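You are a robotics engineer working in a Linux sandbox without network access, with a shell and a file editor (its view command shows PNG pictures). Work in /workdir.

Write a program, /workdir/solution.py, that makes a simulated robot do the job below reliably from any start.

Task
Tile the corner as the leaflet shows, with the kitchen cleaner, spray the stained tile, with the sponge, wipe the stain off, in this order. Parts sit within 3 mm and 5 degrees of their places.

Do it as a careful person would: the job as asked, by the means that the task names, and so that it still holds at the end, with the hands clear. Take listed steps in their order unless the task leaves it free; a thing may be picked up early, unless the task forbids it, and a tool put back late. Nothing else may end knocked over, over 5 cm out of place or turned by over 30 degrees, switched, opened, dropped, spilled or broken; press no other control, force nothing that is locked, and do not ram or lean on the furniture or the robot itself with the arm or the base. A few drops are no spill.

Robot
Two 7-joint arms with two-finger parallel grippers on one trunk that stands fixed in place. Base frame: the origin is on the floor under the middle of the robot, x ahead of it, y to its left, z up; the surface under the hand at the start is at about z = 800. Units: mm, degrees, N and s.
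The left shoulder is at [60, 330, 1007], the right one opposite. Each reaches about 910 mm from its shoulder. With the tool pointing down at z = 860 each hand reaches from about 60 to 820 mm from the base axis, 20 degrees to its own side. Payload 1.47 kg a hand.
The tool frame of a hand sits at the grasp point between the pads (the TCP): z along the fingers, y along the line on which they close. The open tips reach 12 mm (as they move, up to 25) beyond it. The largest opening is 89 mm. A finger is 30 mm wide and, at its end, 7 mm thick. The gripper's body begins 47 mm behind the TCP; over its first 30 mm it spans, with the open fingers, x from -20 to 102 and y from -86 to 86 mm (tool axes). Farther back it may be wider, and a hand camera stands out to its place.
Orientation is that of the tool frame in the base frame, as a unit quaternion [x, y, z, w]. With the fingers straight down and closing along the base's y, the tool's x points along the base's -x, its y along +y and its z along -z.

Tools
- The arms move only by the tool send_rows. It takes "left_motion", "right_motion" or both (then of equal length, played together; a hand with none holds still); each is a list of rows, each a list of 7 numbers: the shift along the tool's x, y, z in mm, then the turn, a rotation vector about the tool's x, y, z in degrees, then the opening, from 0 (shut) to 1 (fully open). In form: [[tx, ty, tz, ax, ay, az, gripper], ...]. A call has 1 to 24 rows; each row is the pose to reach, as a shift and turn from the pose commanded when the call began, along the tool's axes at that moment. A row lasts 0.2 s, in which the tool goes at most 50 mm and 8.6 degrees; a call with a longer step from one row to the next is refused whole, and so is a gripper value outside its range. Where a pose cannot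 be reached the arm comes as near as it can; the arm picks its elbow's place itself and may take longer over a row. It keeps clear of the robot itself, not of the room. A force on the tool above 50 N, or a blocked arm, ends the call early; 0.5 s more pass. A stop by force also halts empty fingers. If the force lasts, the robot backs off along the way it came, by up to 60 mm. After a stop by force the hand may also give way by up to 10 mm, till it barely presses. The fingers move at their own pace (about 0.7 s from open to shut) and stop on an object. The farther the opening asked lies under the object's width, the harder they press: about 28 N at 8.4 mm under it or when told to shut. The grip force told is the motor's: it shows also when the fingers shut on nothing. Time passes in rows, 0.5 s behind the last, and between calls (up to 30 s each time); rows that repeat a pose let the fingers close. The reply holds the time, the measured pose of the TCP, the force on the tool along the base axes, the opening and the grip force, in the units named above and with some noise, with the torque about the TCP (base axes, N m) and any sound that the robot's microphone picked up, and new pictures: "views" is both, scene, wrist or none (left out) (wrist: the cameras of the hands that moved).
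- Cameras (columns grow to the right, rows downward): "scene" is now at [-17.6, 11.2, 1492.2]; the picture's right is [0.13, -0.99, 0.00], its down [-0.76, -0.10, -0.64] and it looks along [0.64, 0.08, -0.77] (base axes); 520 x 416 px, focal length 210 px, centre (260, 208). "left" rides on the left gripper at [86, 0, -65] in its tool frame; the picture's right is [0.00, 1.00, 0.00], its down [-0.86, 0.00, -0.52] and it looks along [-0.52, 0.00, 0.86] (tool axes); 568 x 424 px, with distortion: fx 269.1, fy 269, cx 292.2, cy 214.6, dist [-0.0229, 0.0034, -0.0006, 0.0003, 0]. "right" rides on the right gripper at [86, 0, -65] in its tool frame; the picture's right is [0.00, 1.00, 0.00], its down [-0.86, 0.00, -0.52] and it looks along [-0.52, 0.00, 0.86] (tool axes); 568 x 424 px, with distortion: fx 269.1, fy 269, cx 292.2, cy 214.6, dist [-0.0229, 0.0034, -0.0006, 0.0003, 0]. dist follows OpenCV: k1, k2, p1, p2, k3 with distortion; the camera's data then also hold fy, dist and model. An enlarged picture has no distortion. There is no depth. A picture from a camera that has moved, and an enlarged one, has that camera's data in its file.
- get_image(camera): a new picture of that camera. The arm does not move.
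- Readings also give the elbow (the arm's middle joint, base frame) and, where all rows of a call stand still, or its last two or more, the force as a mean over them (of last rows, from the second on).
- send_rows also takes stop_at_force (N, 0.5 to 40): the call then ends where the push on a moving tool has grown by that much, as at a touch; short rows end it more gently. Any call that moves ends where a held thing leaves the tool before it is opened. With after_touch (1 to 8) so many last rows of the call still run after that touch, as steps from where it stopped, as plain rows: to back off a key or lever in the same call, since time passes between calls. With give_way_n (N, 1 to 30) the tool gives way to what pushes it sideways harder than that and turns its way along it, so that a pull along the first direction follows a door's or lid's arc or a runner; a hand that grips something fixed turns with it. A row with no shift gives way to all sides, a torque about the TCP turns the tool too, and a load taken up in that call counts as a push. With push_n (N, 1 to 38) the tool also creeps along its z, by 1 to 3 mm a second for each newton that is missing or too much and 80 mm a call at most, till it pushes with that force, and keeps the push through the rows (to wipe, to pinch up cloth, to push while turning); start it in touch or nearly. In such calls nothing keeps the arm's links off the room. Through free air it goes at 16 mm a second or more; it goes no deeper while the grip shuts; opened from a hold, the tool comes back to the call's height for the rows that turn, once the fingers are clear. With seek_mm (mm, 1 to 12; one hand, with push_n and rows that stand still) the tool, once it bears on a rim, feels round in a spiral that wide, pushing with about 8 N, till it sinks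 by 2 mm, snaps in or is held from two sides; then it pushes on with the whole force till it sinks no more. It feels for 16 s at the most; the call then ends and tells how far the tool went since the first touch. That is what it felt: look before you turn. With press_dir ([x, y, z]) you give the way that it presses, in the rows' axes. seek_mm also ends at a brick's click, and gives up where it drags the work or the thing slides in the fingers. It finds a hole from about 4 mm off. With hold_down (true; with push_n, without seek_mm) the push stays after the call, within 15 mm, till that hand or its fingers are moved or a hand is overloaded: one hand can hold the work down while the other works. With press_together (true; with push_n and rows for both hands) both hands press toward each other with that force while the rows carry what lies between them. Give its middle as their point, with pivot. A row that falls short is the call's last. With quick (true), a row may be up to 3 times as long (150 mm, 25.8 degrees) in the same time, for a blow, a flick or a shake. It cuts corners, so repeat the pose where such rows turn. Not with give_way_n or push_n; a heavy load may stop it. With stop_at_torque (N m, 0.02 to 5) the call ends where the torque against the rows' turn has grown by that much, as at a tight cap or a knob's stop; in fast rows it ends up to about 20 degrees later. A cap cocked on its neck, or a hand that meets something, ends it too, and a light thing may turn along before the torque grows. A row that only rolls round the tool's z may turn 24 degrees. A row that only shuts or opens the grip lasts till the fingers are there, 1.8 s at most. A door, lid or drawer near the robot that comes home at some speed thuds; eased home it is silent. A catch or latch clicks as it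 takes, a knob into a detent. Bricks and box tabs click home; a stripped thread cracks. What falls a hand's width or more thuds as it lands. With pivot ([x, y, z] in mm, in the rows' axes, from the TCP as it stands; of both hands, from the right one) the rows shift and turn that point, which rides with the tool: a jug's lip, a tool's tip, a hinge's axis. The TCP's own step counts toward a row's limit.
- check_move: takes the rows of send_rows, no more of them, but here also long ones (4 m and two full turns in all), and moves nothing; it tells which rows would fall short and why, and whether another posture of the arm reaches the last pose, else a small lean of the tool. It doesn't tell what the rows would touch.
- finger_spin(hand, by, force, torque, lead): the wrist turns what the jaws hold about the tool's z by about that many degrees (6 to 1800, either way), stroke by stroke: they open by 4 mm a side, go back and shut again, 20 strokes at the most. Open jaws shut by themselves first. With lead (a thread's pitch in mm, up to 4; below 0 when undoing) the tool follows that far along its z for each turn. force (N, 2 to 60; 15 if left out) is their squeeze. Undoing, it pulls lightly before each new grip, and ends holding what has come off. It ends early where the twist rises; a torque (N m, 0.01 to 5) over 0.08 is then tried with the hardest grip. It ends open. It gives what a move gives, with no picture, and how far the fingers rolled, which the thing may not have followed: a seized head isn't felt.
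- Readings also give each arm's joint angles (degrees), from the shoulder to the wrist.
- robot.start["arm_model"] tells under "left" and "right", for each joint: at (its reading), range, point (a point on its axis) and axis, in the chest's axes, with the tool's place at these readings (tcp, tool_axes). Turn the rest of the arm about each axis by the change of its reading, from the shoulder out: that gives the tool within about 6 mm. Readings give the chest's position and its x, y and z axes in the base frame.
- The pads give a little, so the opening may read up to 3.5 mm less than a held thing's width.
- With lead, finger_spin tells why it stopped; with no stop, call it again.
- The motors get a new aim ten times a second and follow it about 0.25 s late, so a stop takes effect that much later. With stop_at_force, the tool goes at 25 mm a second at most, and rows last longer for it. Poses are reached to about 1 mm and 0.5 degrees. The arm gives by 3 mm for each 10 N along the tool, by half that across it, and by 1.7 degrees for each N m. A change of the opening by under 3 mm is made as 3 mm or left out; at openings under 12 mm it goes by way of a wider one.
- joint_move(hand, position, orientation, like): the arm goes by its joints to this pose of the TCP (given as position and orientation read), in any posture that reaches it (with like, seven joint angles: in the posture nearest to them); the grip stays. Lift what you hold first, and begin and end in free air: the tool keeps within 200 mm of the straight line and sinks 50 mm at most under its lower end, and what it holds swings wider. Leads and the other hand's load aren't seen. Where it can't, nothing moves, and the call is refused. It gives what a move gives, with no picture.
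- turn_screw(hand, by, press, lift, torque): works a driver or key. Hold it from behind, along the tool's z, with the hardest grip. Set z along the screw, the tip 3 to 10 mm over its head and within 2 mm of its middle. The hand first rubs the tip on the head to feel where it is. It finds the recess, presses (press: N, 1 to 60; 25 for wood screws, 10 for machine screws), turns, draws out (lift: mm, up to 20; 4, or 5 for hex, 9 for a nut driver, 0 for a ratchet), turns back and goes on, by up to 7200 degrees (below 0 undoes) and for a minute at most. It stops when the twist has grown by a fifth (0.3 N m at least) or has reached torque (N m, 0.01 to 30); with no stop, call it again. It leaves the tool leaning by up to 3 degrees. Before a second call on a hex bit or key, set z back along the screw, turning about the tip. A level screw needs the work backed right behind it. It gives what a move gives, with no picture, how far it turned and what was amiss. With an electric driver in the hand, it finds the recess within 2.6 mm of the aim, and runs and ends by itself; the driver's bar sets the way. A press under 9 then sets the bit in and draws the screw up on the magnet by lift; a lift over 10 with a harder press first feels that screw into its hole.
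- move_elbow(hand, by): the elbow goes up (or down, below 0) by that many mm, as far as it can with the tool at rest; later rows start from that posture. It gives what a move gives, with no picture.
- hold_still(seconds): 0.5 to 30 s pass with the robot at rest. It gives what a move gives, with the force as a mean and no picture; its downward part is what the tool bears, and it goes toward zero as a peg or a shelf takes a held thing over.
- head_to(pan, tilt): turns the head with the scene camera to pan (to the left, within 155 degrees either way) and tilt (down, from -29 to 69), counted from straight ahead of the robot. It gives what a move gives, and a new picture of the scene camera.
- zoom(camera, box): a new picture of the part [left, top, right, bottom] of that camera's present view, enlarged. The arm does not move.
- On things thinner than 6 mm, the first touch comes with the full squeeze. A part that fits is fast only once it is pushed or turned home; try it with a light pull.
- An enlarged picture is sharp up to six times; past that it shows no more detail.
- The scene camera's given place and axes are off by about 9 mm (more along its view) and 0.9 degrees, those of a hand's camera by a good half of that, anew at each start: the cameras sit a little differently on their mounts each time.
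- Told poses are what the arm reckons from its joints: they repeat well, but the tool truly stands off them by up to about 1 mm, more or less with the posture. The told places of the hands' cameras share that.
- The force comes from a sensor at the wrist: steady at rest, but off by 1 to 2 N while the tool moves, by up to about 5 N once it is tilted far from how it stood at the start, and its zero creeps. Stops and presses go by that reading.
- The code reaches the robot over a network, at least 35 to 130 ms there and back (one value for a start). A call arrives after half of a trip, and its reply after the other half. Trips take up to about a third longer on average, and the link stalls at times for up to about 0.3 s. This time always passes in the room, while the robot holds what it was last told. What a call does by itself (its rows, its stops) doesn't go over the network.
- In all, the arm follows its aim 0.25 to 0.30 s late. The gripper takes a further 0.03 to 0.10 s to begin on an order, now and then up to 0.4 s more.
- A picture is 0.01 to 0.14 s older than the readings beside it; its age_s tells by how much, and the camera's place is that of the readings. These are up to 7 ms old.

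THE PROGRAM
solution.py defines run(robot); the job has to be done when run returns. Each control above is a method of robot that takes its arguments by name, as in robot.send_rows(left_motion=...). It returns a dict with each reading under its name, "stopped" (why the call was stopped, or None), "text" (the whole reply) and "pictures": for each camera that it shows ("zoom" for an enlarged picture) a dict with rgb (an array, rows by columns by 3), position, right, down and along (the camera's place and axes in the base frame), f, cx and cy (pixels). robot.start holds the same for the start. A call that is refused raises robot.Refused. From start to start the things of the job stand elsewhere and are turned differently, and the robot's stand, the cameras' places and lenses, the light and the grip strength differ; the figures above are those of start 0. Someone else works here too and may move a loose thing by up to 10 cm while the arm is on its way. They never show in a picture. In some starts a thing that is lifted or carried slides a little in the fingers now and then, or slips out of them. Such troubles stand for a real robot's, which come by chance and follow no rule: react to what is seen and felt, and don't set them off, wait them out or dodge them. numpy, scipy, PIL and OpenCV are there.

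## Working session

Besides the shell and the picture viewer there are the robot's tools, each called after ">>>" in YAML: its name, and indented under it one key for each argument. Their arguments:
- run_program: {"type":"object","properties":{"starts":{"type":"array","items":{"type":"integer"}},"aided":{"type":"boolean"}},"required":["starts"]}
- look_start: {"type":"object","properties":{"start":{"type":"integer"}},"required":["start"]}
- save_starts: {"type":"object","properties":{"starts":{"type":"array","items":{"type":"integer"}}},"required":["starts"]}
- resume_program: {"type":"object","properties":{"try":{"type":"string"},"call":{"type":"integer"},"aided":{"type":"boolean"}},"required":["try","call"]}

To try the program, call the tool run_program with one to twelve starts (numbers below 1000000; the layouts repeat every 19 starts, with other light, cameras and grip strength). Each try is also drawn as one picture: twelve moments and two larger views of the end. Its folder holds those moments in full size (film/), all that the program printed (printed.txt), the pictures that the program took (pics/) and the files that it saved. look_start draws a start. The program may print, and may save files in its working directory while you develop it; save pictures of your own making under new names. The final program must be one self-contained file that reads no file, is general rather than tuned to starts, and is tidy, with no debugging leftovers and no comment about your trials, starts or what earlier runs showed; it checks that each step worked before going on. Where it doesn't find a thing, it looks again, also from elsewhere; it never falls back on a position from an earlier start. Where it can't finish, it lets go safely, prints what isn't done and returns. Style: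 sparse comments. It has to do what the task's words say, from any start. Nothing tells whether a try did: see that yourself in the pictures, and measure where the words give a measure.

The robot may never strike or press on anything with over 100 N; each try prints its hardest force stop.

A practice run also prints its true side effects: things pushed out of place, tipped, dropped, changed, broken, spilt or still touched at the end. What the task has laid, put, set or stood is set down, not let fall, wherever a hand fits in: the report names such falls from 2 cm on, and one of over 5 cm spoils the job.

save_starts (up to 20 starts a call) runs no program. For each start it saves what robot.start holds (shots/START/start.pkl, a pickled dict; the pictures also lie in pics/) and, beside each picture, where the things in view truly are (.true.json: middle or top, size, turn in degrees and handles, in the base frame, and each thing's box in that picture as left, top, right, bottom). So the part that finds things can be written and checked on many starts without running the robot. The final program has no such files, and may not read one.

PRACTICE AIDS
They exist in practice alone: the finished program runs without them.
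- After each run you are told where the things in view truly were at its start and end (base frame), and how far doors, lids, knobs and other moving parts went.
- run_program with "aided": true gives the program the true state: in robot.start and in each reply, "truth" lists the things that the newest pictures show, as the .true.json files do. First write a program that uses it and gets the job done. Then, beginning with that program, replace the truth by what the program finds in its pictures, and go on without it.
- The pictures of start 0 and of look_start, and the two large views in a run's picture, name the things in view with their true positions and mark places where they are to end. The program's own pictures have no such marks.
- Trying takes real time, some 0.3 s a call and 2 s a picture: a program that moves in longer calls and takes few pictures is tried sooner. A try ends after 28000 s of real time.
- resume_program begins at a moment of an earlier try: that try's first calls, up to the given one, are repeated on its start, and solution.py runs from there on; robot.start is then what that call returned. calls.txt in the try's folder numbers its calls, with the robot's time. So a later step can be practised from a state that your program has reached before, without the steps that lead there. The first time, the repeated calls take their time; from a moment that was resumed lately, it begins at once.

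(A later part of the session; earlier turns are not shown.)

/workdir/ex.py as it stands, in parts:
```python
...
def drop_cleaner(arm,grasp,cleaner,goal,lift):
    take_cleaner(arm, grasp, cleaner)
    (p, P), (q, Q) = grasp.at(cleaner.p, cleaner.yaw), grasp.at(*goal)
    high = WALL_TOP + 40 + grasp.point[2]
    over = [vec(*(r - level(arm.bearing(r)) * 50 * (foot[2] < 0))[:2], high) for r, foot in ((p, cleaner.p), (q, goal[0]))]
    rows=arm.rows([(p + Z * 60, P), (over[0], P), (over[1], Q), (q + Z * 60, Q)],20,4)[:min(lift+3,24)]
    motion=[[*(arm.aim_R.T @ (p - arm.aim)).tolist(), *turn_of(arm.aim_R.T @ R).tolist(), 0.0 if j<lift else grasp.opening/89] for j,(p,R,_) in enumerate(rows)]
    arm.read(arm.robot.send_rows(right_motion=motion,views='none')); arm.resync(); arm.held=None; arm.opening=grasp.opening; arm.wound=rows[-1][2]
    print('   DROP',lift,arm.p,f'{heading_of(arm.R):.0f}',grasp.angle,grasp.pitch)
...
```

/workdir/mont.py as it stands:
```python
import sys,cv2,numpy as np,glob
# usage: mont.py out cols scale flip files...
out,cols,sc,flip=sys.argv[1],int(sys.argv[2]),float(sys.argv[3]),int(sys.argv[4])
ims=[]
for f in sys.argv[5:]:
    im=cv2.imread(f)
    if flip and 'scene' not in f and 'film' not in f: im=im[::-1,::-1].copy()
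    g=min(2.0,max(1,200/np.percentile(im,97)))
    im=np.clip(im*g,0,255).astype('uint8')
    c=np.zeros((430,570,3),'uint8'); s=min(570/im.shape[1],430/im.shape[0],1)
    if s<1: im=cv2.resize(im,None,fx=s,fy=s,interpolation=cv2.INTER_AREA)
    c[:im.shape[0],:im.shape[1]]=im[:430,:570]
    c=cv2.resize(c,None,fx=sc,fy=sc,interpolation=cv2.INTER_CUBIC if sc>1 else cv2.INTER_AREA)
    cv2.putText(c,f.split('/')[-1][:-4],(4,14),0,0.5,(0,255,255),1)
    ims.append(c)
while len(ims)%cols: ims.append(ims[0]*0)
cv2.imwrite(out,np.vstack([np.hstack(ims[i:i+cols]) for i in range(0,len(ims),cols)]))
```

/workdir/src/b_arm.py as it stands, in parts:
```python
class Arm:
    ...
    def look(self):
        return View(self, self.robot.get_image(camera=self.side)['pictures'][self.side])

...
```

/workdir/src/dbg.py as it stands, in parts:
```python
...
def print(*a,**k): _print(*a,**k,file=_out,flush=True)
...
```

>>> run_program:
  starts: [340,341,342,343,344,345,346,347,348,349,350,351]

```text
start 340: the program ran to its end; ended at 1008 s after 498 calls; force stops 0; side effects: none; picture: runs/125_start340/film.png
truly, at the start (base frame, mm): white floor tile middle [335.0, 235.0, 824.0], turned 0.0 degrees; white floor tile middle [308.0, 105.0, 824.0], turned -90.0 degrees; white floor tile middle [308.0, -189.0, 824.0], turned -90.0 degrees; white floor tile middle [308.0, -336.0, 824.0], turned -90.0 degrees; grey floor tile middle [482.0, 215.0, 824.0], turned 0.0 degrees; grey floor tile middle [482.0, 285.0, 824.0], turned 0.0 degrees; grey floor tile middle [308.0, -42.0, 824.0], turned -90.0 degrees; skirting tile middle [529.0, -336.0, 863.0], turned -90.0 degrees; stained tile middle [385.0, -336.0, 863.0], turned -90.0 degrees; skirting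 tile middle [433.0, -336.0, 863.0], turned -90.0 degrees; skirting tile middle [481.0, -336.0, 863.0], turned -90.0 degrees; kitchen cleaner middle [801.0, -349.0, 935.0], turned 86.0 degrees; sponge middle [620.0, -346.0, 816.0]; corner panel middle [456.0, -40.0, 873.0], turned -90.0 degrees; tiling board middle [405.0, -60.0, 816.0], turned -90.0 degrees; tiling leaflet middle [469.0, -675.0, 933.0], turned -110.0 degrees
truly, at the end (base frame, mm): white floor tile middle [450.0, 111.0, 840.0], turned 180.0 degrees; white floor tile middle [451.0, 53.0, 840.0], turned -180.0 degrees; white floor tile middle [450.0, -179.0, 840.0], turned 0.0 degrees; white floor tile middle [450.0, -121.0, 840.0], turned 0.0 degrees; grey floor tile middle [490.0, -34.0, 840.0], turned -90.0 degrees; grey floor tile middle [451.0, -34.0, 840.0], turned -90.0 degrees; grey floor tile middle [412.0, -34.0, 840.0], turned -90.0 degrees; skirting tile middle [450.0, -215.0, 873.0], turned 180.0 degrees; skirting tile middle [515.0, 82.0, 873.0], turned -90.0 degrees; skirting tile middle [515.0, -150.0, 873.0], turned -90.0 degrees; kitchen cleaner middle [801.0, -347.0, 935.0], turned 88.0 degrees; sponge middle [620.0, -345.0, 816.0]; tiling leaflet middle [469.0, -675.0, 933.0], turned -110.0 degrees
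truly, parts that move: kitchen cleaner trigger turns from 0 (shut) to 20 (open) degrees: -0 at the start, -0 to 20 on the way, -0 at the end; left double base unit door turns from 0 (shut) to 108 (open) degrees: 0 at the start, 0 to 0 on the way, 0 at the end; top drawer slides from 0 (shut) to 475 (open) mm: 0 at the start, 0 to 0 on the way, 0 at the end; second drawer slides from 0 (shut) to 475 (open) mm: 0 at the start, 0 to 0 on the way, 0 at the end; soap dispenser pump slides from 0 (shut) to 13 (open) mm: -0 at the start, -0 to -0 on the way, -0 at the end

start 341: the program ran to its end; ended at 1501 s after 746 calls; force stops 0; side effects: hand soap was pushed out of place; picture: runs/125_start341/film.png
truly, at the start (base frame, mm): white floor tile middle [335.0, 235.0, 824.0], turned 0.0 degrees; white floor tile middle [308.0, 105.0, 824.0], turned -90.0 degrees; white floor tile middle [308.0, -189.0, 824.0], turned -90.0 degrees; white floor tile middle [308.0, -336.0, 824.0], turned -90.0 degrees; grey floor tile middle [482.0, 215.0, 824.0], turned 0.0 degrees; grey floor tile middle [482.0, 285.0, 824.0], turned 0.0 degrees; grey floor tile middle [308.0, -42.0, 824.0], turned -90.0 degrees; skirting tile middle [529.0, -336.0, 863.0], turned -90.0 degrees; stained tile middle [385.0, -336.0, 863.0], turned -90.0 degrees; skirting tile middle [433.0, -336.0, 863.0], turned -90.0 degrees; skirting tile middle [481.0, -336.0, 863.0], turned -90.0 degrees; kitchen cleaner middle [819.0, -416.0, 935.0], turned -82.0 degrees; sponge middle [664.0, -371.0, 816.0]; corner panel middle [456.0, -40.0, 873.0], turned -90.0 degrees; tiling leaflet middle [469.0, -675.0, 933.0], turned -110.0 degrees; tiling board middle [405.0, -60.0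, 816.0], turned -90.0 degrees
truly, at the end (base frame, mm): white floor tile middle [451.0, 110.0, 840.0], turned 180.0 degrees; white floor tile middle [450.0, 53.0, 840.0], turned 180.0 degrees; white floor tile middle [450.0, -180.0, 840.0], turned 0.0 degrees; white floor tile middle [450.0, -121.0, 840.0], turned 0.0 degrees; grey floor tile middle [489.0, -35.0, 840.0], turned -90.0 degrees; grey floor tile middle [450.0, -34.0, 840.0], turned -90.0 degrees; grey floor tile middle [411.0, -34.0, 840.0], turned -90.0 degrees; skirting tile middle [451.0, -215.0, 873.0], turned 180.0 degrees; stained tile middle [515.0, -34.0, 873.0], turned -90.0 degrees; skirting tile middle [515.0, 82.0, 873.0], turned -90.0 degrees; skirting tile middle [515.0, -150.0, 873.0], turned -90.0 degrees; kitchen cleaner middle [887.0, -265.0, 828.0], turned -12.0 degrees; sponge middle [664.0, -371.0, 816.0]; tiling leaflet middle [469.0, -675.0, 933.0], turned -110.0 degrees
truly, parts that move: blue trigger turns from 0 (shut) to 30 (open) degrees: -0 at the start, -0 to -0 on the way, -0 at the end; left double base unit door turns from 0 (shut) to 108 (open) degrees: 0 at the start, 0 to 0 on the way, 0 at the end; top drawer slides from 0 (shut) to 475 (open) mm: 0 at the start, 0 to 0 on the way, 0 at the end; kitchen cleaner trigger turns from 0 (shut) to 20 (open) degrees: -0 at the start, -0 to 20 on the way, -0 at the end; soap dispenser pump slides from 0 (shut) to 13 (open) mm: -0 at the start, -0 to -0 on the way, -0 at the end; blue nozzle turns from 0 (shut) to 90 (open) degrees: 0 at the start, 0 to 0 on the way, 0 at the end
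Not done: spraying and wiping the stain (the kitchen cleaner could not be stood up).

start 342: the program ran to its end; ended at 1070 s after 549 calls; force stops 0; side effects: none; picture: runs/125_start342/film.png
truly, at the start (base frame, mm): white floor tile middle [285.0, 435.0, 824.0], turned 0.0 degrees; white floor tile middle [258.0, 305.0, 824.0], turned -90.0 degrees; white floor tile middle [258.0, 11.0, 824.0], turned -90.0 degrees; white floor tile middle [258.0, -136.0, 824.0], turned -90.0 degrees; grey floor tile middle [432.0, 415.0, 824.0], turned 0.0 degrees; grey floor tile middle [432.0, 485.0, 824.0], turned 0.0 degrees; grey floor tile middle [258.0, 158.0, 824.0], turned -90.0 degrees; skirting tile middle [479.0, -136.0, 863.0], turned -90.0 degrees; stained tile middle [335.0, -136.0, 863.0], turned -90.0 degrees; skirting tile middle [383.0, -136.0, 863.0], turned -90.0 degrees; skirting tile middle [431.0, -136.0, 863.0], turned -90.0 degrees; kitchen cleaner middle [779.0, -246.0, 935.0], turned -78.0 degrees; sponge middle [586.0, -158.0, 816.0]; corner panel middle [406.0, 160.0, 873.0], turned -90.0 degrees; blue nozzle middle [728.0, 173.0, 1068.0], turned to 0.0 degrees (shut 0.0, open 90.0); spray head middle [721.0, 122.0, 945.0], turned -97.0 degrees
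truly, at the end (base frame, mm): white floor tile middle [401.0, 311.0, 840.0], turned 180.0 degrees; white floor tile middle [401.0, 253.0, 840.0], turned 180.0 degrees; white floor tile middle [401.0, 21.0, 840.0], turned 0.0 degrees; white floor tile middle [401.0, 79.0, 840.0], turned 0.0 degrees; grey floor tile middle [440.0, 166.0, 840.0], turned -90.0 degrees; grey floor tile middle [401.0, 166.0, 840.0], turned -90.0 degrees; grey floor tile middle [362.0, 166.0, 840.0], turned -90.0 degrees; skirting tile middle [401.0, -15.0, 873.0], turned 180.0 degrees; stained tile middle [465.0, 166.0, 873.0], turned -90.0 degrees; skirting tile middle [465.0, 282.0, 873.0], turned -90.0 degrees; skirting tile middle [465.0, 50.0, 873.0], turned -90.0 degrees; kitchen cleaner middle [781.0, -247.0, 935.0], turned -78.0 degrees; sponge middle [585.0, -158.0, 816.0]; tiling leaflet middle [419.0, -475.0, 933.0], turned -110.0 degrees
truly, parts that move: blue nozzle turns from 0 (shut) to 90 (open) degrees: 0 at the start, 0 to 0 on the way, 0 at the end; blue trigger turns from 0 (shut) to 30 (open) degrees: -0 at the start, -0 to -0 on the way, -0 at the end; left double base unit door turns from 0 (shut) to 108 (open) degrees: 0 at the start, 0 to 0 on the way, 0 at the end; top drawer slides from 0 (shut) to 475 (open) mm: 0 at the start, 0 to 0 on the way, 0 at the end; second drawer slides from 0 (shut) to 475 (open) mm: 0 at the start, 0 to 0 on the way, 0 at the end; kitchen cleaner trigger turns from 0 (shut) to 20 (open) degrees: -0 at the start, -0 to 20 on the way, -0 at the end; soap dispenser pump slides from 0 (shut) to 13 (open) mm: -0 at the start, -0 to -0 on the way, -0 at the end

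start 343: the program ran to its end; ended at 1049 s after 525 calls; force stops 0; side effects: none; picture: runs/125_start343/film.png
truly, at the start (base frame, mm): white floor tile middle [285.0, 285.0, 824.0], turned 0.0 degrees; white floor tile middle [258.0, 155.0, 824.0], turned -90.0 degrees; white floor tile middle [258.0, -139.0, 824.0], turned -90.0 degrees; white floor tile middle [258.0, -286.0, 824.0], turned -90.0 degrees; grey floor tile middle [432.0, 265.0, 824.0], turned 0.0 degrees; grey floor tile middle [432.0, 335.0, 824.0], turned 0.0 degrees; grey floor tile middle [258.0, 8.0, 824.0], turned -90.0 degrees; skirting tile middle [479.0, -286.0, 863.0], turned -90.0 degrees; stained tile middle [335.0, -286.0, 863.0], turned -90.0 degrees; skirting tile middle [383.0, -286.0, 863.0], turned -90.0 degrees; skirting tile middle [431.0, -286.0, 863.0], turned -90.0 degrees; kitchen cleaner middle [810.0, -401.0, 935.0], turned -3.0 degrees; sponge middle [621.0, -326.0, 816.0]; corner panel middle [406.0, 10.0, 873.0], turned -90.0 degrees; tiling board middle [355.0, -10.0, 816.0], turned -90.0 degrees; blue nozzle middle [728.0, 23.0, 1068.0], turned to 0.0 degrees (shut 0.0, open 90.0)
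truly, at the end (base frame, mm): white floor tile middle [400.0, 161.0, 840.0], turned 180.0 degrees; white floor tile middle [400.0, 103.0, 840.0], turned -180.0 degrees; white floor tile middle [400.0, -129.0, 840.0], turned 0.0 degrees; white floor tile middle [400.0, -71.0, 840.0], turned 0.0 degrees; grey floor tile middle [440.0, 16.0, 840.0], turned -90.0 degrees; grey floor tile middle [400.0, 17.0, 840.0], turned -90.0 degrees; grey floor tile middle [361.0, 16.0, 840.0], turned -90.0 degrees; skirting tile middle [401.0, -165.0, 873.0], turned -180.0 degrees; stained tile middle [465.0, 16.0, 873.0], turned -90.0 degrees; skirting tile middle [465.0, 132.0, 873.0], turned -90.0 degrees; skirting tile middle [465.0, -99.0, 873.0], turned -90.0 degrees; kitchen cleaner middle [812.0, -401.0, 935.0], turned -3.0 degrees; sponge middle [619.0, -327.0, 816.0]; tiling leaflet middle [420.0, -625.0, 933.0], turned -110.0 degrees
truly, parts that move: blue nozzle turns from 0 (shut) to 90 (open) degrees: 0 at the start, 0 to 0 on the way, 0 at the end; blue trigger turns from 0 (shut) to 30 (open) degrees: -0 at the start, -0 to -0 on the way, -0 at the end; kitchen cleaner trigger turns from 0 (shut) to 20 (open) degrees: -0 at the start, -0 to 20 on the way, -0 at the end; soap dispenser pump slides from 0 (shut) to 13 (open) mm: -0 at the start, -0 to -0 on the way, -0 at the end

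start 344: the program ran to its end; ended at 1138 s after 552 calls; force stops 0; side effects: none; picture: runs/125_start344/film.png
truly, at the start (base frame, mm): white floor tile middle [385.0, 335.0, 824.0], turned 0.0 degrees; white floor tile middle [358.0, 205.0, 824.0], turned -90.0 degrees; white floor tile middle [358.0, -89.0, 824.0], turned -90.0 degrees; white floor tile middle [358.0, -236.0, 824.0], turned -90.0 degrees; grey floor tile middle [532.0, 315.0, 824.0], turned 0.0 degrees; grey floor tile middle [532.0, 385.0, 824.0], turned 0.0 degrees; grey floor tile middle [358.0, 58.0, 824.0], turned -90.0 degrees; skirting tile middle [579.0, -236.0, 863.0], turned -90.0 degrees; stained tile middle [435.0, -236.0, 863.0], turned -90.0 degrees; skirting tile middle [483.0, -236.0, 863.0], turned -90.0 degrees; skirting tile middle [531.0, -236.0, 863.0], turned -90.0 degrees; kitchen cleaner middle [886.0, -303.0, 935.0], turned 90.0 degrees; sponge middle [757.0, -279.0, 816.0]; corner panel middle [506.0, 60.0, 873.0], turned -90.0 degrees; tiling board middle [455.0, 40.0, 816.0], turned -90.0 degrees; blue nozzle middle [828.0, 73.0, 1068.0], turned to 0.0 degrees (shut 0.0, open 90.0)
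truly, at the end (base frame, mm): white floor tile middle [500.0, 211.0, 840.0], turned 180.0 degrees; white floor tile middle [500.0, 152.0, 840.0], turned 180.0 degrees; white floor tile middle [501.0, -79.0, 840.0], turned 0.0 degrees; white floor tile middle [500.0, -21.0, 840.0], turned 0.0 degrees; grey floor tile middle [539.0, 66.0, 840.0], turned -90.0 degrees; grey floor tile middle [500.0, 66.0, 840.0], turned -90.0 degrees; grey floor tile middle [462.0, 66.0, 840.0], turned -90.0 degrees; skirting tile middle [500.0, -115.0, 873.0], turned 180.0 degrees; stained tile middle [565.0, 66.0, 873.0], turned -90.0 degrees; skirting tile middle [565.0, 182.0, 873.0], turned -90.0 degrees; skirting tile middle [565.0, -50.0, 873.0], turned -90.0 degrees; kitchen cleaner middle [883.0, -300.0, 935.0], turned 90.0 degrees; sponge middle [753.0, -281.0, 816.0]; tiling leaflet middle [516.0, -576.0, 933.0], turned -111.0 degrees
truly, parts that move: blue nozzle turns from 0 (shut) to 90 (open) degrees: 0 at the start, 0 to 0 on the way, 0 at the end; left double base unit door turns from 0 (shut) to 108 (open) degrees: 0 at the start, 0 to 0 on the way, 0 at the end; blue trigger turns from 0 (shut) to 30 (open) degrees: -0 at the start, -0 to -0 on the way, -0 at the end; kitchen cleaner trigger turns from 0 (shut) to 20 (open) degrees: -0 at the start, -0 to 20 on the way, -0 at the end; soap dispenser pump slides from 0 (shut) to 13 (open) mm: -0 at the start, -0 to -0 on the way, -0 at the end

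start 345: the program ran to its end; ended at 1032 s after 523 calls; force stops 0; side effects: none; picture: runs/125_start345/film.png
truly, at the start (base frame, mm): white floor tile middle [385.0, 335.0, 824.0], turned 0.0 degrees; white floor tile middle [358.0, 205.0, 824.0], turned -90.0 degrees; white floor tile middle [358.0, -89.0, 824.0], turned -90.0 degrees; white floor tile middle [358.0, -236.0, 824.0], turned -90.0 degrees; grey floor tile middle [532.0, 315.0, 824.0], turned 0.0 degrees; grey floor tile middle [532.0, 385.0, 824.0], turned 0.0 degrees; grey floor tile middle [358.0, 58.0, 824.0], turned -90.0 degrees; skirting tile middle [579.0, -236.0, 863.0], turned -90.0 degrees; stained tile middle [435.0, -236.0, 863.0], turned -90.0 degrees; skirting tile middle [483.0, -236.0, 863.0], turned -90.0 degrees; skirting tile middle [531.0, -236.0, 863.0], turned -90.0 degrees; kitchen cleaner middle [871.0, -321.0, 935.0], turned 87.0 degrees; sponge middle [714.0, -258.0, 816.0]; corner panel middle [506.0, 60.0, 873.0], turned -90.0 degrees; tiling board middle [455.0, 40.0, 816.0], turned -90.0 degrees; blue nozzle middle [828.0, 73.0, 1068.0], turned to 0.0 degrees (shut 0.0, open 90.0)
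truly, at the end (base frame, mm): white floor tile middle [501.0, 211.0, 840.0], turned -180.0 degrees; white floor tile middle [500.0, 153.0, 840.0], turned 180.0 degrees; white floor tile middle [500.0, -79.0, 840.0], turned 0.0 degrees; white floor tile middle [500.0, -21.0, 840.0], turned 0.0 degrees; grey floor tile middle [539.0, 66.0, 840.0], turned -90.0 degrees; grey floor tile middle [501.0, 66.0, 840.0], turned -90.0 degrees; grey floor tile middle [462.0, 66.0, 840.0], turned -90.0 degrees; skirting tile middle [501.0, -115.0, 873.0], turned -180.0 degrees; stained tile middle [565.0, 67.0, 873.0], turned -90.0 degrees; skirting tile middle [565.0, 182.0, 873.0], turned -90.0 degrees; skirting tile middle [565.0, -50.0, 873.0], turned -90.0 degrees; kitchen cleaner middle [867.0, -323.0, 935.0], turned 86.0 degrees; sponge middle [712.0, -259.0, 816.0]; tiling leaflet middle [520.0, -575.0, 933.0], turned -110.0 degrees
truly, parts that move: blue nozzle turns from 0 (shut) to 90 (open) degrees: 0 at the start, 0 to 0 on the way, 0 at the end; left double base unit door turns from 0 (shut) to 108 (open) degrees: 0 at the start, 0 to 0 on the way, 0 at the end; blue trigger turns from 0 (shut) to 30 (open) degrees: -0 at the start, -0 to -0 on the way, -0 at the end; kitchen cleaner trigger turns from 0 (shut) to 20 (open) degrees: -0 at the start, -0 to 20 on the way, -0 at the end; soap dispenser pump slides from 0 (shut) to 13 (open) mm: -0 at the start, -0 to -0 on the way, -0 at the end

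start 346: the program ran to its end; ended at 1078 s after 556 calls; force stops 0; side effects: none; picture: runs/125_start346/film.png
truly, at the start (base frame, mm): white floor tile middle [285.0, 385.0, 824.0], turned 0.0 degrees; white floor tile middle [258.0, 255.0, 824.0], turned -90.0 degrees; white floor tile middle [258.0, -39.0, 824.0], turned -90.0 degrees; white floor tile middle [258.0, -186.0, 824.0], turned -90.0 degrees; grey floor tile middle [432.0, 365.0, 824.0], turned 0.0 degrees; grey floor tile middle [432.0, 435.0, 824.0], turned 0.0 degrees; grey floor tile middle [258.0, 108.0, 824.0], turned -90.0 degrees; skirting tile middle [479.0, -186.0, 863.0], turned -90.0 degrees; stained tile middle [335.0, -186.0, 863.0], turned -90.0 degrees; skirting tile middle [383.0, -186.0, 863.0], turned -90.0 degrees; skirting tile middle [431.0, -186.0, 863.0], turned -90.0 degrees; kitchen cleaner middle [838.0, -321.0, 935.0], turned -37.0 degrees; sponge middle [661.0, -200.0, 816.0]; corner panel middle [406.0, 110.0, 873.0], turned -90.0 degrees; tiling board middle [355.0, 90.0, 816.0], turned -90.0 degrees; blue nozzle middle [728.0, 123.0, 1068.0], turned to 0.0 degrees (shut 0.0, open 90.0)
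truly, at the end (base frame, mm): white floor tile middle [400.0, 261.0, 840.0], turned -180.0 degrees; white floor tile middle [401.0, 203.0, 840.0], turned -180.0 degrees; white floor tile middle [401.0, -29.0, 840.0], turned 0.0 degrees; white floor tile middle [400.0, 29.0, 840.0], turned 0.0 degrees; grey floor tile middle [439.0, 116.0, 840.0], turned -90.0 degrees; grey floor tile middle [400.0, 116.0, 840.0], turned -90.0 degrees; grey floor tile middle [362.0, 116.0, 840.0], turned -90.0 degrees; skirting tile middle [401.0, -65.0, 873.0], turned -180.0 degrees; stained tile middle [465.0, 116.0, 873.0], turned -90.0 degrees; skirting tile middle [465.0, 232.0, 873.0], turned -90.0 degrees; skirting tile middle [465.0, 0.0, 873.0], turned -90.0 degrees; kitchen cleaner middle [840.0, -322.0, 935.0], turned -37.0 degrees; sponge middle [658.0, -199.0, 816.0]; tiling leaflet middle [419.0, -525.0, 933.0], turned -110.0 degrees
truly, parts that move: blue nozzle turns from 0 (shut) to 90 (open) degrees: 0 at the start, 0 to 0 on the way, 0 at the end; left double base unit door turns from 0 (shut) to 108 (open) degrees: 0 at the start, 0 to 0 on the way, 0 at the end; top drawer slides from 0 (shut) to 475 (open) mm: 0 at the start, 0 to 0 on the way, 0 at the end; second drawer slides from 0 (shut) to 475 (open) mm: 0 at the start, 0 to 0 on the way, 0 at the end; blue trigger turns from 0 (shut) to 30 (open) degrees: -0 at the start, -0 to -0 on the way, -0 at the end; soap dispenser pump slides from 0 (shut) to 13 (open) mm: -0 at the start, -0 to -0 on the way, -0 at the end; kitchen cleaner trigger turns from 0 (shut) to 20 (open) degrees: -0 at the start, -0 to 20 on the way, -0 at the end

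start 347: the program ran to its end; ended at 1065 s after 534 calls; force stops 0; side effects: none; picture: runs/125_start347/film.png
truly, at the start (base frame, mm): white floor tile middle [285.0, 435.0, 824.0], turned 0.0 degrees; white floor tile middle [258.0, 305.0, 824.0], turned -90.0 degrees; white floor tile middle [258.0, 11.0, 824.0], turned -90.0 degrees; white floor tile middle [258.0, -136.0, 824.0], turned -90.0 degrees; grey floor tile middle [432.0, 415.0, 824.0], turned 0.0 degrees; grey floor tile middle [432.0, 485.0, 824.0], turned 0.0 degrees; grey floor tile middle [258.0, 158.0, 824.0], turned -90.0 degrees; skirting tile middle [479.0, -136.0, 863.0], turned -90.0 degrees; stained tile middle [335.0, -136.0, 863.0], turned -90.0 degrees; skirting tile middle [383.0, -136.0, 863.0], turned -90.0 degrees; skirting tile middle [431.0, -136.0, 863.0], turned -90.0 degrees; kitchen cleaner middle [803.0, -278.0, 935.0], turned -18.0 degrees; sponge middle [675.0, -148.0, 816.0]; corner panel middle [406.0, 160.0, 873.0], turned -90.0 degrees; tiling board middle [355.0, 140.0, 816.0], turned -90.0 degrees; spray head middle [721.0, 122.0, 945.0], turned -97.0 degrees
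truly, at the end (base frame, mm): white floor tile middle [401.0, 310.0, 840.0], turned 180.0 degrees; white floor tile middle [400.0, 253.0, 840.0], turned 180.0 degrees; white floor tile middle [400.0, 21.0, 840.0], turned 0.0 degrees; white floor tile middle [400.0, 79.0, 840.0], turned 0.0 degrees; grey floor tile middle [439.0, 166.0, 840.0], turned -90.0 degrees; grey floor tile middle [401.0, 166.0, 840.0], turned -90.0 degrees; grey floor tile middle [362.0, 166.0, 840.0], turned -90.0 degrees; skirting tile middle [401.0, -15.0, 873.0], turned 180.0 degrees; stained tile middle [465.0, 166.0, 873.0], turned -90.0 degrees; skirting tile middle [465.0, 282.0, 873.0], turned -90.0 degrees; skirting tile middle [465.0, 50.0, 873.0], turned -90.0 degrees; kitchen cleaner middle [804.0, -278.0, 935.0], turned -18.0 degrees; sponge middle [672.0, -152.0, 816.0]; tiling leaflet middle [419.0, -475.0, 933.0], turned -110.0 degrees
truly, parts that move: left double base unit door turns from 0 (shut) to 108 (open) degrees: 0 at the start, 0 to 0 on the way, 0 at the end; second drawer slides from 0 (shut) to 475 (open) mm: 0 at the start, 0 to 0 on the way, 0 at the end; blue trigger turns from 0 (shut) to 30 (open) degrees: -0 at the start, -0 to -0 on the way, -0 at the end; soap dispenser pump slides from 0 (shut) to 13 (open) mm: -0 at the start, -0 to -0 on the way, -0 at the end; kitchen cleaner trigger turns from 0 (shut) to 20 (open) degrees: -0 at the start, -0 to 20 on the way, -0 at the end

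start 348: the program ran to its end; ended at 1027 s after 524 calls; force stops 0; side effects: none; picture: runs/125_start348/film.png
truly, at the start (base frame, mm): white floor tile middle [285.0, 335.0, 824.0], turned 0.0 degrees; white floor tile middle [258.0, 205.0, 824.0], turned -90.0 degrees; white floor tile middle [258.0, -89.0, 824.0], turned -90.0 degrees; white floor tile middle [258.0, -236.0, 824.0], turned -90.0 degrees; grey floor tile middle [432.0, 315.0, 824.0], turned 0.0 degrees; grey floor tile middle [432.0, 385.0, 824.0], turned 0.0 degrees; grey floor tile middle [258.0, 58.0, 824.0], turned -90.0 degrees; skirting tile middle [479.0, -236.0, 863.0], turned -90.0 degrees; stained tile middle [335.0, -236.0, 863.0], turned -90.0 degrees; skirting tile middle [383.0, -236.0, 863.0], turned -90.0 degrees; skirting tile middle [431.0, -236.0, 863.0], turned -90.0 degrees; kitchen cleaner middle [787.0, -388.0, 935.0], turned 149.0 degrees; sponge middle [658.0, -297.0, 816.0]; corner panel middle [406.0, 60.0, 873.0], turned -90.0 degrees; blue nozzle middle [728.0, 73.0, 1068.0], turned to 0.0 degrees (shut 0.0, open 90.0); tiling board middle [355.0, 40.0, 816.0], turned -90.0 degrees
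truly, at the end (base frame, mm): white floor tile middle [400.0, 211.0, 840.0], turned -180.0 degrees; white floor tile middle [401.0, 153.0, 840.0], turned -180.0 degrees; white floor tile middle [401.0, -79.0, 840.0], turned 0.0 degrees; white floor tile middle [400.0, -21.0, 840.0], turned 0.0 degrees; grey floor tile middle [440.0, 66.0, 840.0], turned -90.0 degrees; grey floor tile middle [401.0, 66.0, 840.0], turned -90.0 degrees; grey floor tile middle [362.0, 66.0, 840.0], turned -91.0 degrees; skirting tile middle [400.0, -115.0, 873.0], turned 180.0 degrees; stained tile middle [465.0, 66.0, 873.0], turned -90.0 degrees; skirting tile middle [465.0, 182.0, 873.0], turned -90.0 degrees; skirting tile middle [465.0, -50.0, 873.0], turned -90.0 degrees; kitchen cleaner middle [789.0, -389.0, 935.0], turned 149.0 degrees; sponge middle [658.0, -295.0, 816.0]; tiling leaflet middle [419.0, -575.0, 933.0], turned -110.0 degrees
truly, parts that move: blue nozzle turns from 0 (shut) to 90 (open) degrees: 0 at the start, 0 to 0 on the way, 0 at the end; blue trigger turns from 0 (shut) to 30 (open) degrees: -0 at the start, -0 to -0 on the way, -0 at the end; kitchen cleaner trigger turns from 0 (shut) to 20 (open) degrees: -0 at the start, -0 to 20 on the way, -0 at the end; soap dispenser pump slides from 0 (shut) to 13 (open) mm: -0 at the start, -0 to -0 on the way, -0 at the end

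start 349: the program ran to its end; ended at 1174 s after 595 calls; force stops 0; side effects: none; picture: runs/125_start349/film.png
truly, at the start (base frame, mm): white floor tile middle [285.0, 335.0, 824.0], turned 0.0 degrees; white floor tile middle [258.0, 205.0, 824.0], turned -90.0 degrees; white floor tile middle [258.0, -89.0, 824.0], turned -90.0 degrees; white floor tile middle [258.0, -236.0, 824.0], turned -90.0 degrees; grey floor tile middle [432.0, 315.0, 824.0], turned 0.0 degrees; grey floor tile middle [432.0, 385.0, 824.0], turned 0.0 degrees; grey floor tile middle [258.0, 58.0, 824.0], turned -90.0 degrees; skirting tile middle [479.0, -236.0, 863.0], turned -90.0 degrees; stained tile middle [335.0, -236.0, 863.0], turned -90.0 degrees; skirting tile middle [383.0, -236.0, 863.0], turned -90.0 degrees; skirting tile middle [431.0, -236.0, 863.0], turned -90.0 degrees; kitchen cleaner middle [788.0, -281.0, 935.0], turned -86.0 degrees; sponge middle [672.0, -258.0, 816.0]; corner panel middle [406.0, 60.0, 873.0], turned -90.0 degrees; tiling board middle [355.0, 40.0, 816.0], turned -90.0 degrees; blue nozzle middle [728.0, 73.0, 1068.0], turned to 0.0 degrees (shut 0.0, open 90.0)
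truly, at the end (base frame, mm): white floor tile middle [400.0, 211.0, 840.0], turned -180.0 degrees; white floor tile middle [400.0, 153.0, 840.0], turned -180.0 degrees; white floor tile middle [401.0, -79.0, 840.0], turned 0.0 degrees; white floor tile middle [401.0, -21.0, 840.0], turned 0.0 degrees; grey floor tile middle [439.0, 66.0, 840.0], turned -90.0 degrees; grey floor tile middle [401.0, 66.0, 840.0], turned -90.0 degrees; grey floor tile middle [362.0, 66.0, 840.0], turned -90.0 degrees; skirting tile middle [401.0, -115.0, 873.0], turned -180.0 degrees; stained tile middle [465.0, 66.0, 873.0], turned -90.0 degrees; skirting tile middle [465.0, 182.0, 873.0], turned -90.0 degrees; skirting tile middle [465.0, -50.0, 873.0], turned -90.0 degrees; kitchen cleaner middle [790.0, -280.0, 935.0], turned -86.0 degrees; sponge middle [672.0, -258.0, 816.0]; tiling leaflet middle [420.0, -575.0, 933.0], turned -110.0 degrees
truly, parts that move: blue nozzle turns from 0 (shut) to 90 (open) degrees: 0 at the start, 0 to 0 on the way, 0 at the end; left double base unit door turns from 0 (shut) to 108 (open) degrees: 0 at the start, 0 to 0 on the way, 0 at the end; blue trigger turns from 0 (shut) to 30 (open) degrees: -0 at the start, -0 to -0 on the way, -0 at the end; kitchen cleaner trigger turns from 0 (shut) to 20 (open) degrees: -0 at the start, -0 to 20 on the way, -0 at the end; soap dispenser pump slides from 0 (shut) to 13 (open) mm: -0 at the start, -0 to -0 on the way, -0 at the end

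start 350: the program ran to its end; ended at 1068 s after 542 calls; force stops 0; side effects: none; picture: runs/125_start350/film.png
truly, at the start (base frame, mm): white floor tile middle [335.0, 285.0, 824.0], turned 0.0 degrees; white floor tile middle [308.0, 155.0, 824.0], turned -90.0 degrees; white floor tile middle [308.0, -139.0, 824.0], turned -90.0 degrees; white floor tile middle [308.0, -286.0, 824.0], turned -90.0 degrees; grey floor tile middle [482.0, 265.0, 824.0], turned 0.0 degrees; grey floor tile middle [482.0, 335.0, 824.0], turned 0.0 degrees; grey floor tile middle [308.0, 8.0, 824.0], turned -90.0 degrees; skirting tile middle [529.0, -286.0, 863.0], turned -90.0 degrees; stained tile middle [385.0, -286.0, 863.0], turned -90.0 degrees; skirting tile middle [433.0, -286.0, 863.0], turned -90.0 degrees; skirting tile middle [481.0, -286.0, 863.0], turned -90.0 degrees; kitchen cleaner middle [838.0, -420.0, 935.0], turned -74.0 degrees; sponge middle [725.0, -333.0, 816.0]; corner panel middle [456.0, 10.0, 873.0], turned -90.0 degrees; blue trigger middle [778.0, 24.0, 1032.0], turned to -0.0 degrees (shut 0.0, open 30.0); spray head middle [771.0, -28.0, 945.0], turned -97.0 degrees
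truly, at the end (base frame, mm): white floor tile middle [450.0, 161.0, 840.0], turned -180.0 degrees; white floor tile middle [450.0, 103.0, 840.0], turned 180.0 degrees; white floor tile middle [451.0, -129.0, 840.0], turned 0.0 degrees; white floor tile middle [450.0, -71.0, 840.0], turned 0.0 degrees; grey floor tile middle [489.0, 16.0, 840.0], turned -90.0 degrees; grey floor tile middle [450.0, 16.0, 840.0], turned -90.0 degrees; grey floor tile middle [412.0, 16.0, 840.0], turned -90.0 degrees; skirting tile middle [450.0, -165.0, 873.0], turned 180.0 degrees; stained tile middle [515.0, 16.0, 873.0], turned -90.0 degrees; skirting tile middle [515.0, 132.0, 873.0], turned -90.0 degrees; skirting tile middle [515.0, -100.0, 873.0], turned -90.0 degrees; kitchen cleaner middle [841.0, -419.0, 935.0], turned -76.0 degrees; sponge middle [723.0, -333.0, 816.0]; tiling leaflet middle [469.0, -625.0, 933.0], turned -110.0 degrees
truly, parts that move: blue trigger turns from 0 (shut) to 30 (open) degrees: -0 at the start, -0 to -0 on the way, -0 at the end; left double base unit door turns from 0 (shut) to 108 (open) degrees: 0 at the start, 0 to 0 on the way, 0 at the end; top drawer slides from 0 (shut) to 475 (open) mm: 0 at the start, 0 to 0 on the way, 0 at the end; second drawer slides from 0 (shut) to 475 (open) mm: 0 at the start, 0 to 0 on the way, 0 at the end; kitchen cleaner trigger turns from 0 (shut) to 20 (open) degrees: -0 at the start, -0 to 20 on the way, -0 at the end; soap dispenser pump slides from 0 (shut) to 13 (open) mm: -0 at the start, -0 to -0 on the way, -0 at the end

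start 351: the program ran to its end; ended at 998 s after 497 calls; force stops 0; side effects: none; picture: runs/125_start351/film.png
truly, at the start (base frame, mm): white floor tile middle [335.0, 385.0, 824.0], turned 0.0 degrees; white floor tile middle [308.0, 255.0, 824.0], turned -90.0 degrees; white floor tile middle [308.0, -39.0, 824.0], turned -90.0 degrees; white floor tile middle [308.0, -186.0, 824.0], turned -90.0 degrees; grey floor tile middle [482.0, 365.0, 824.0], turned 0.0 degrees; grey floor tile middle [482.0, 435.0, 824.0], turned 0.0 degrees; grey floor tile middle [308.0, 108.0, 824.0], turned -90.0 degrees; skirting tile middle [529.0, -186.0, 863.0], turned -90.0 degrees; stained tile middle [385.0, -186.0, 863.0], turned -90.0 degrees; skirting tile middle [433.0, -186.0, 863.0], turned -90.0 degrees; skirting tile middle [481.0, -186.0, 863.0], turned -90.0 degrees; kitchen cleaner middle [804.0, -290.0, 935.0], turned 96.0 degrees; sponge middle [675.0, -209.0, 816.0]; corner panel middle [456.0, 110.0, 873.0], turned -90.0 degrees; tiling board middle [405.0, 90.0, 816.0], turned -90.0 degrees; blue nozzle middle [778.0, 123.0, 1068.0], turned to 0.0 degrees (shut 0.0, open 90.0)
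truly, at the end (base frame, mm): white floor tile middle [450.0, 261.0, 840.0], turned -180.0 degrees; white floor tile middle [450.0, 202.0, 840.0], turned 180.0 degrees; white floor tile middle [450.0, -29.0, 840.0], turned 0.0 degrees; white floor tile middle [450.0, 29.0, 840.0], turned 0.0 degrees; grey floor tile middle [490.0, 116.0, 840.0], turned -90.0 degrees; grey floor tile middle [451.0, 116.0, 840.0], turned -90.0 degrees; grey floor tile middle [412.0, 116.0, 840.0], turned -90.0 degrees; skirting tile middle [451.0, -65.0, 873.0], turned 180.0 degrees; stained tile middle [515.0, 116.0, 873.0], turned -90.0 degrees; skirting tile middle [515.0, 232.0, 873.0], turned -90.0 degrees; skirting tile middle [515.0, 0.0, 873.0], turned -90.0 degrees; kitchen cleaner middle [805.0, -293.0, 935.0], turned 96.0 degrees; sponge middle [675.0, -211.0, 816.0]; tiling leaflet middle [469.0, -525.0, 933.0], turned -110.0 degrees
truly, parts that move: blue nozzle turns from 0 (shut) to 90 (open) degrees: 0 at the start, 0 to 0 on the way, 0 at the end; blue trigger turns from 0 (shut) to 30 (open) degrees: -0 at the start, -0 to -0 on the way, -0 at the end; left double base unit door turns from 0 (shut) to 108 (open) degrees: 0 at the start, 0 to 0 on the way, 0 at the end; top drawer slides from 0 (shut) to 475 (open) mm: 0 at the start, 0 to 0 on the way, 0 at the end; second drawer slides from 0 (shut) to 475 (open) mm: 0 at the start, 0 to 0 on the way, 0 at the end; kitchen cleaner trigger turns from 0 (shut) to 20 (open) degrees: -0 at the start, -0 to 20 on the way, -0 at the end; soap dispenser pump slides from 0 (shut) to 13 (open) mm: -0 at the start, -0 to -0 on the way, -0 at the end
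```

```bash
cd /workdir; cat runs/125_start341/printed.txt; awk '$2>930 && $2<1060' runs/125_start341/calls.txt | cut -c1-120 | tr '\n' ';' | sed 's/send_rows/sr/g;s/get_image/IMG/g;s/ s / /g'; ls runs/125_start341/pics | grep png | tr '\n' ' ' | sed 's/.png//g;s/_right//g' | cut -c1-900
```

```text
Not done: spraying and wiping the stain (the kitchen cleaner could not be stood up).
466 932.2 sr;467 933.9 sr;468 935.7 sr;469 942.0 sr;470 945.9 sr;471 947.1 sr;472 952.2 sr;473 954.0 sr;474 955.3 sr;475 956.1 sr;476 958.2 sr;477 959.7 sr;478 961.9 sr;479 962.0 IMG;480 964.1 sr;481 964.2 IMG;482 970.3 joint_move;483 971.4 sr;484 975.2 sr;485 976.5 sr;486 977.5 sr;487 981.8 sr;488 986.5 sr;489 987.8 sr;490 988.6 sr;491 989.5 sr;492 991.5 sr;493 992.6 sr;494 994.8 sr;495 994.9 IMG;496 996.8 sr;497 996.9 IMG;498 1002.4 joint_move;499 1004.9 sr;500 1008.5 sr;501 1010.3 sr;502 1011.4 sr;503 1017.1 sr;504 1018.4 sr;505 1022.8 sr;506 1022.9 IMG;507 1024.4 sr;508 1028.9 sr;509 1030.9 sr;510 1033.3 sr;511 1034.9 sr;512 1036.4 sr;513 1038.2 sr;514 1039.2 sr;515 1040.8 sr;516 1041.9 sr;517 1043.5 sr;518 1046.4 sr;519 1048.0 hold_still;520 1048.9 sr;521 1051.3 sr;522 1056.8 sr;523 1057.8 sr;000_left 000 000_scene 005_left 008_left 021_left 024_left 026_left 029_left 031_left 037 050 053 055 058 060 063 066 108 112 148_left 151_left 184_left 187_left 272_left 276_left 312_left 315_left 330_left 333_left 338_left 373 375 378 394 397 412 437 462 487 513 515 517 519 536 538 552 554 564_left 590 592 606 608 621 623 625 627 629 631 633 635 637 639 641 645 647 649 651 653 655 657 659 661 663 665 667 670 674 684 686 688 690 692 694 696 698 700 702 704 706 708 710 712 714 716 718 720 723 725 727 729 731 733 736 740 744 748 750 752 754 757 759 761 763 765 767 769 771 773 775 777 779 781 783 785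 787 789 791 793 795 797 801 805 809 
```

View /workdir/runs/125_start341/film.png

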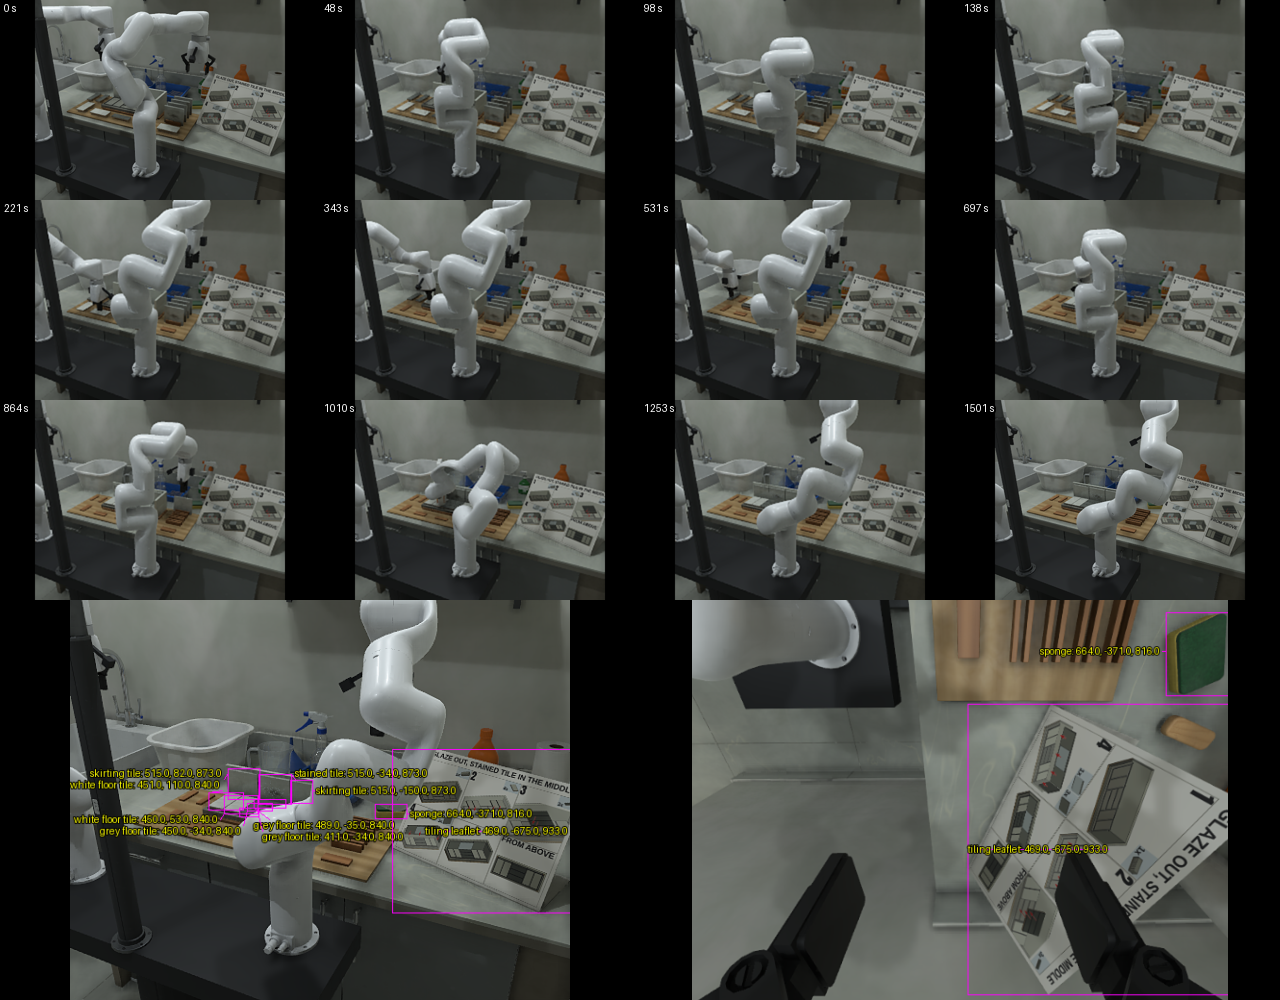

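```bash
cd /workdir && awk '$2>1055 && $2<1175' runs/125_start341/calls.txt | cut -c1-120 | tr '\n' ';' | sed 's/send_rows/sr/g;s/get_image/IMG/g;s/ s / /g'; cd runs/125_start341/pics; python3 /workdir/mont.py /workdir/v/a.png 3 0.7 0 606_right.png 608_right.png 621_right.png 623_right.png 645_right.png 647_right.png
```

```text
522 1056.8 sr;523 1057.8 sr;524 1062.5 sr;525 1063.7 sr;526 1064.7 sr;527 1065.6 sr;528 1067.7 sr;529 1070.1 sr;530 1073.1 sr;531 1073.2 IMG;532 1075.1 sr;533 1075.2 IMG;534 1079.5 joint_move;535 1080.5 sr;536 1084.2 sr;537 1085.5 sr;538 1086.8 sr;539 1091.0 sr;540 1095.7 sr;541 1097.0 sr;542 1097.8 sr;543 1098.7 sr;544 1100.9 sr;545 1102.0 sr;546 1104.2 sr;547 1104.3 IMG;548 1106.4 sr;549 1106.4 IMG;550 1110.1 joint_move;551 1111.5 sr;552 1115.2 sr;553 1116.8 sr;554 1118.0 sr;555 1124.3 sr;556 1128.3 sr;557 1130.3 sr;558 1132.5 sr;559 1134.2 sr;560 1135.6 sr;561 1135.7 IMG;562 1138.0 sr;563 1138.0 IMG;564 1144.4 sr;565 1144.5 IMG;566 1146.5 sr;567 1146.6 IMG;568 1150.8 sr;569 1150.9 IMG;570 1153.8 sr;571 1153.9 IMG;572 1158.0 sr;573 1158.0 IMG;574 1160.7 sr;575 1160.8 IMG;576 1166.0 sr;577 1166.1 IMG;578 1168.5 sr;579 1168.6 IMG;580 1171.0 sr;581 1171.1 IMG;
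```

View /workdir/v/a.png

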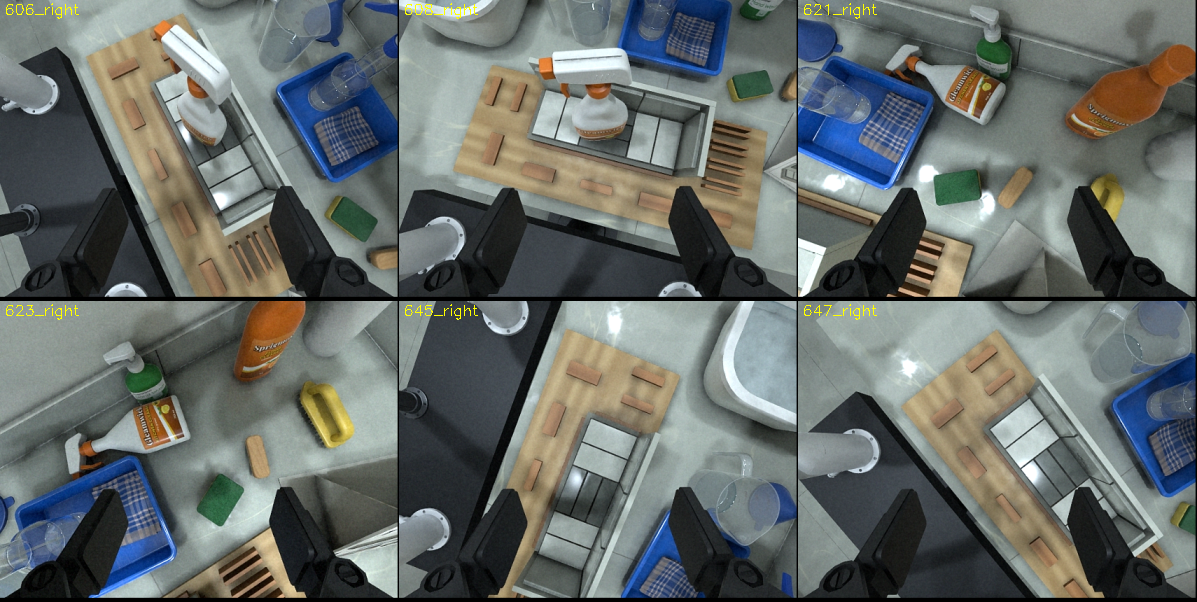

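```bash
cd /workdir && cat > solution.py <<'E'
def run(robot):
    s=robot.start
    print(s['text'][:300]); print(s['stopped'], s['right_position'], s['right_orientation'], s['right_width'], s['right_ft_force'], s['right_moment'], s['right_joint angles'])
    print([l for l in s['text'].split('\n') if 'sound' in l or 'heard' in l or 'thud' in l or 'stop' in l])
    for c in ('right','scene'):
        r=robot.get_image(camera=c); print([t for t in r['truth'] if t['name']=='kitchen cleaner'])
E
```

```text
(no output)
```

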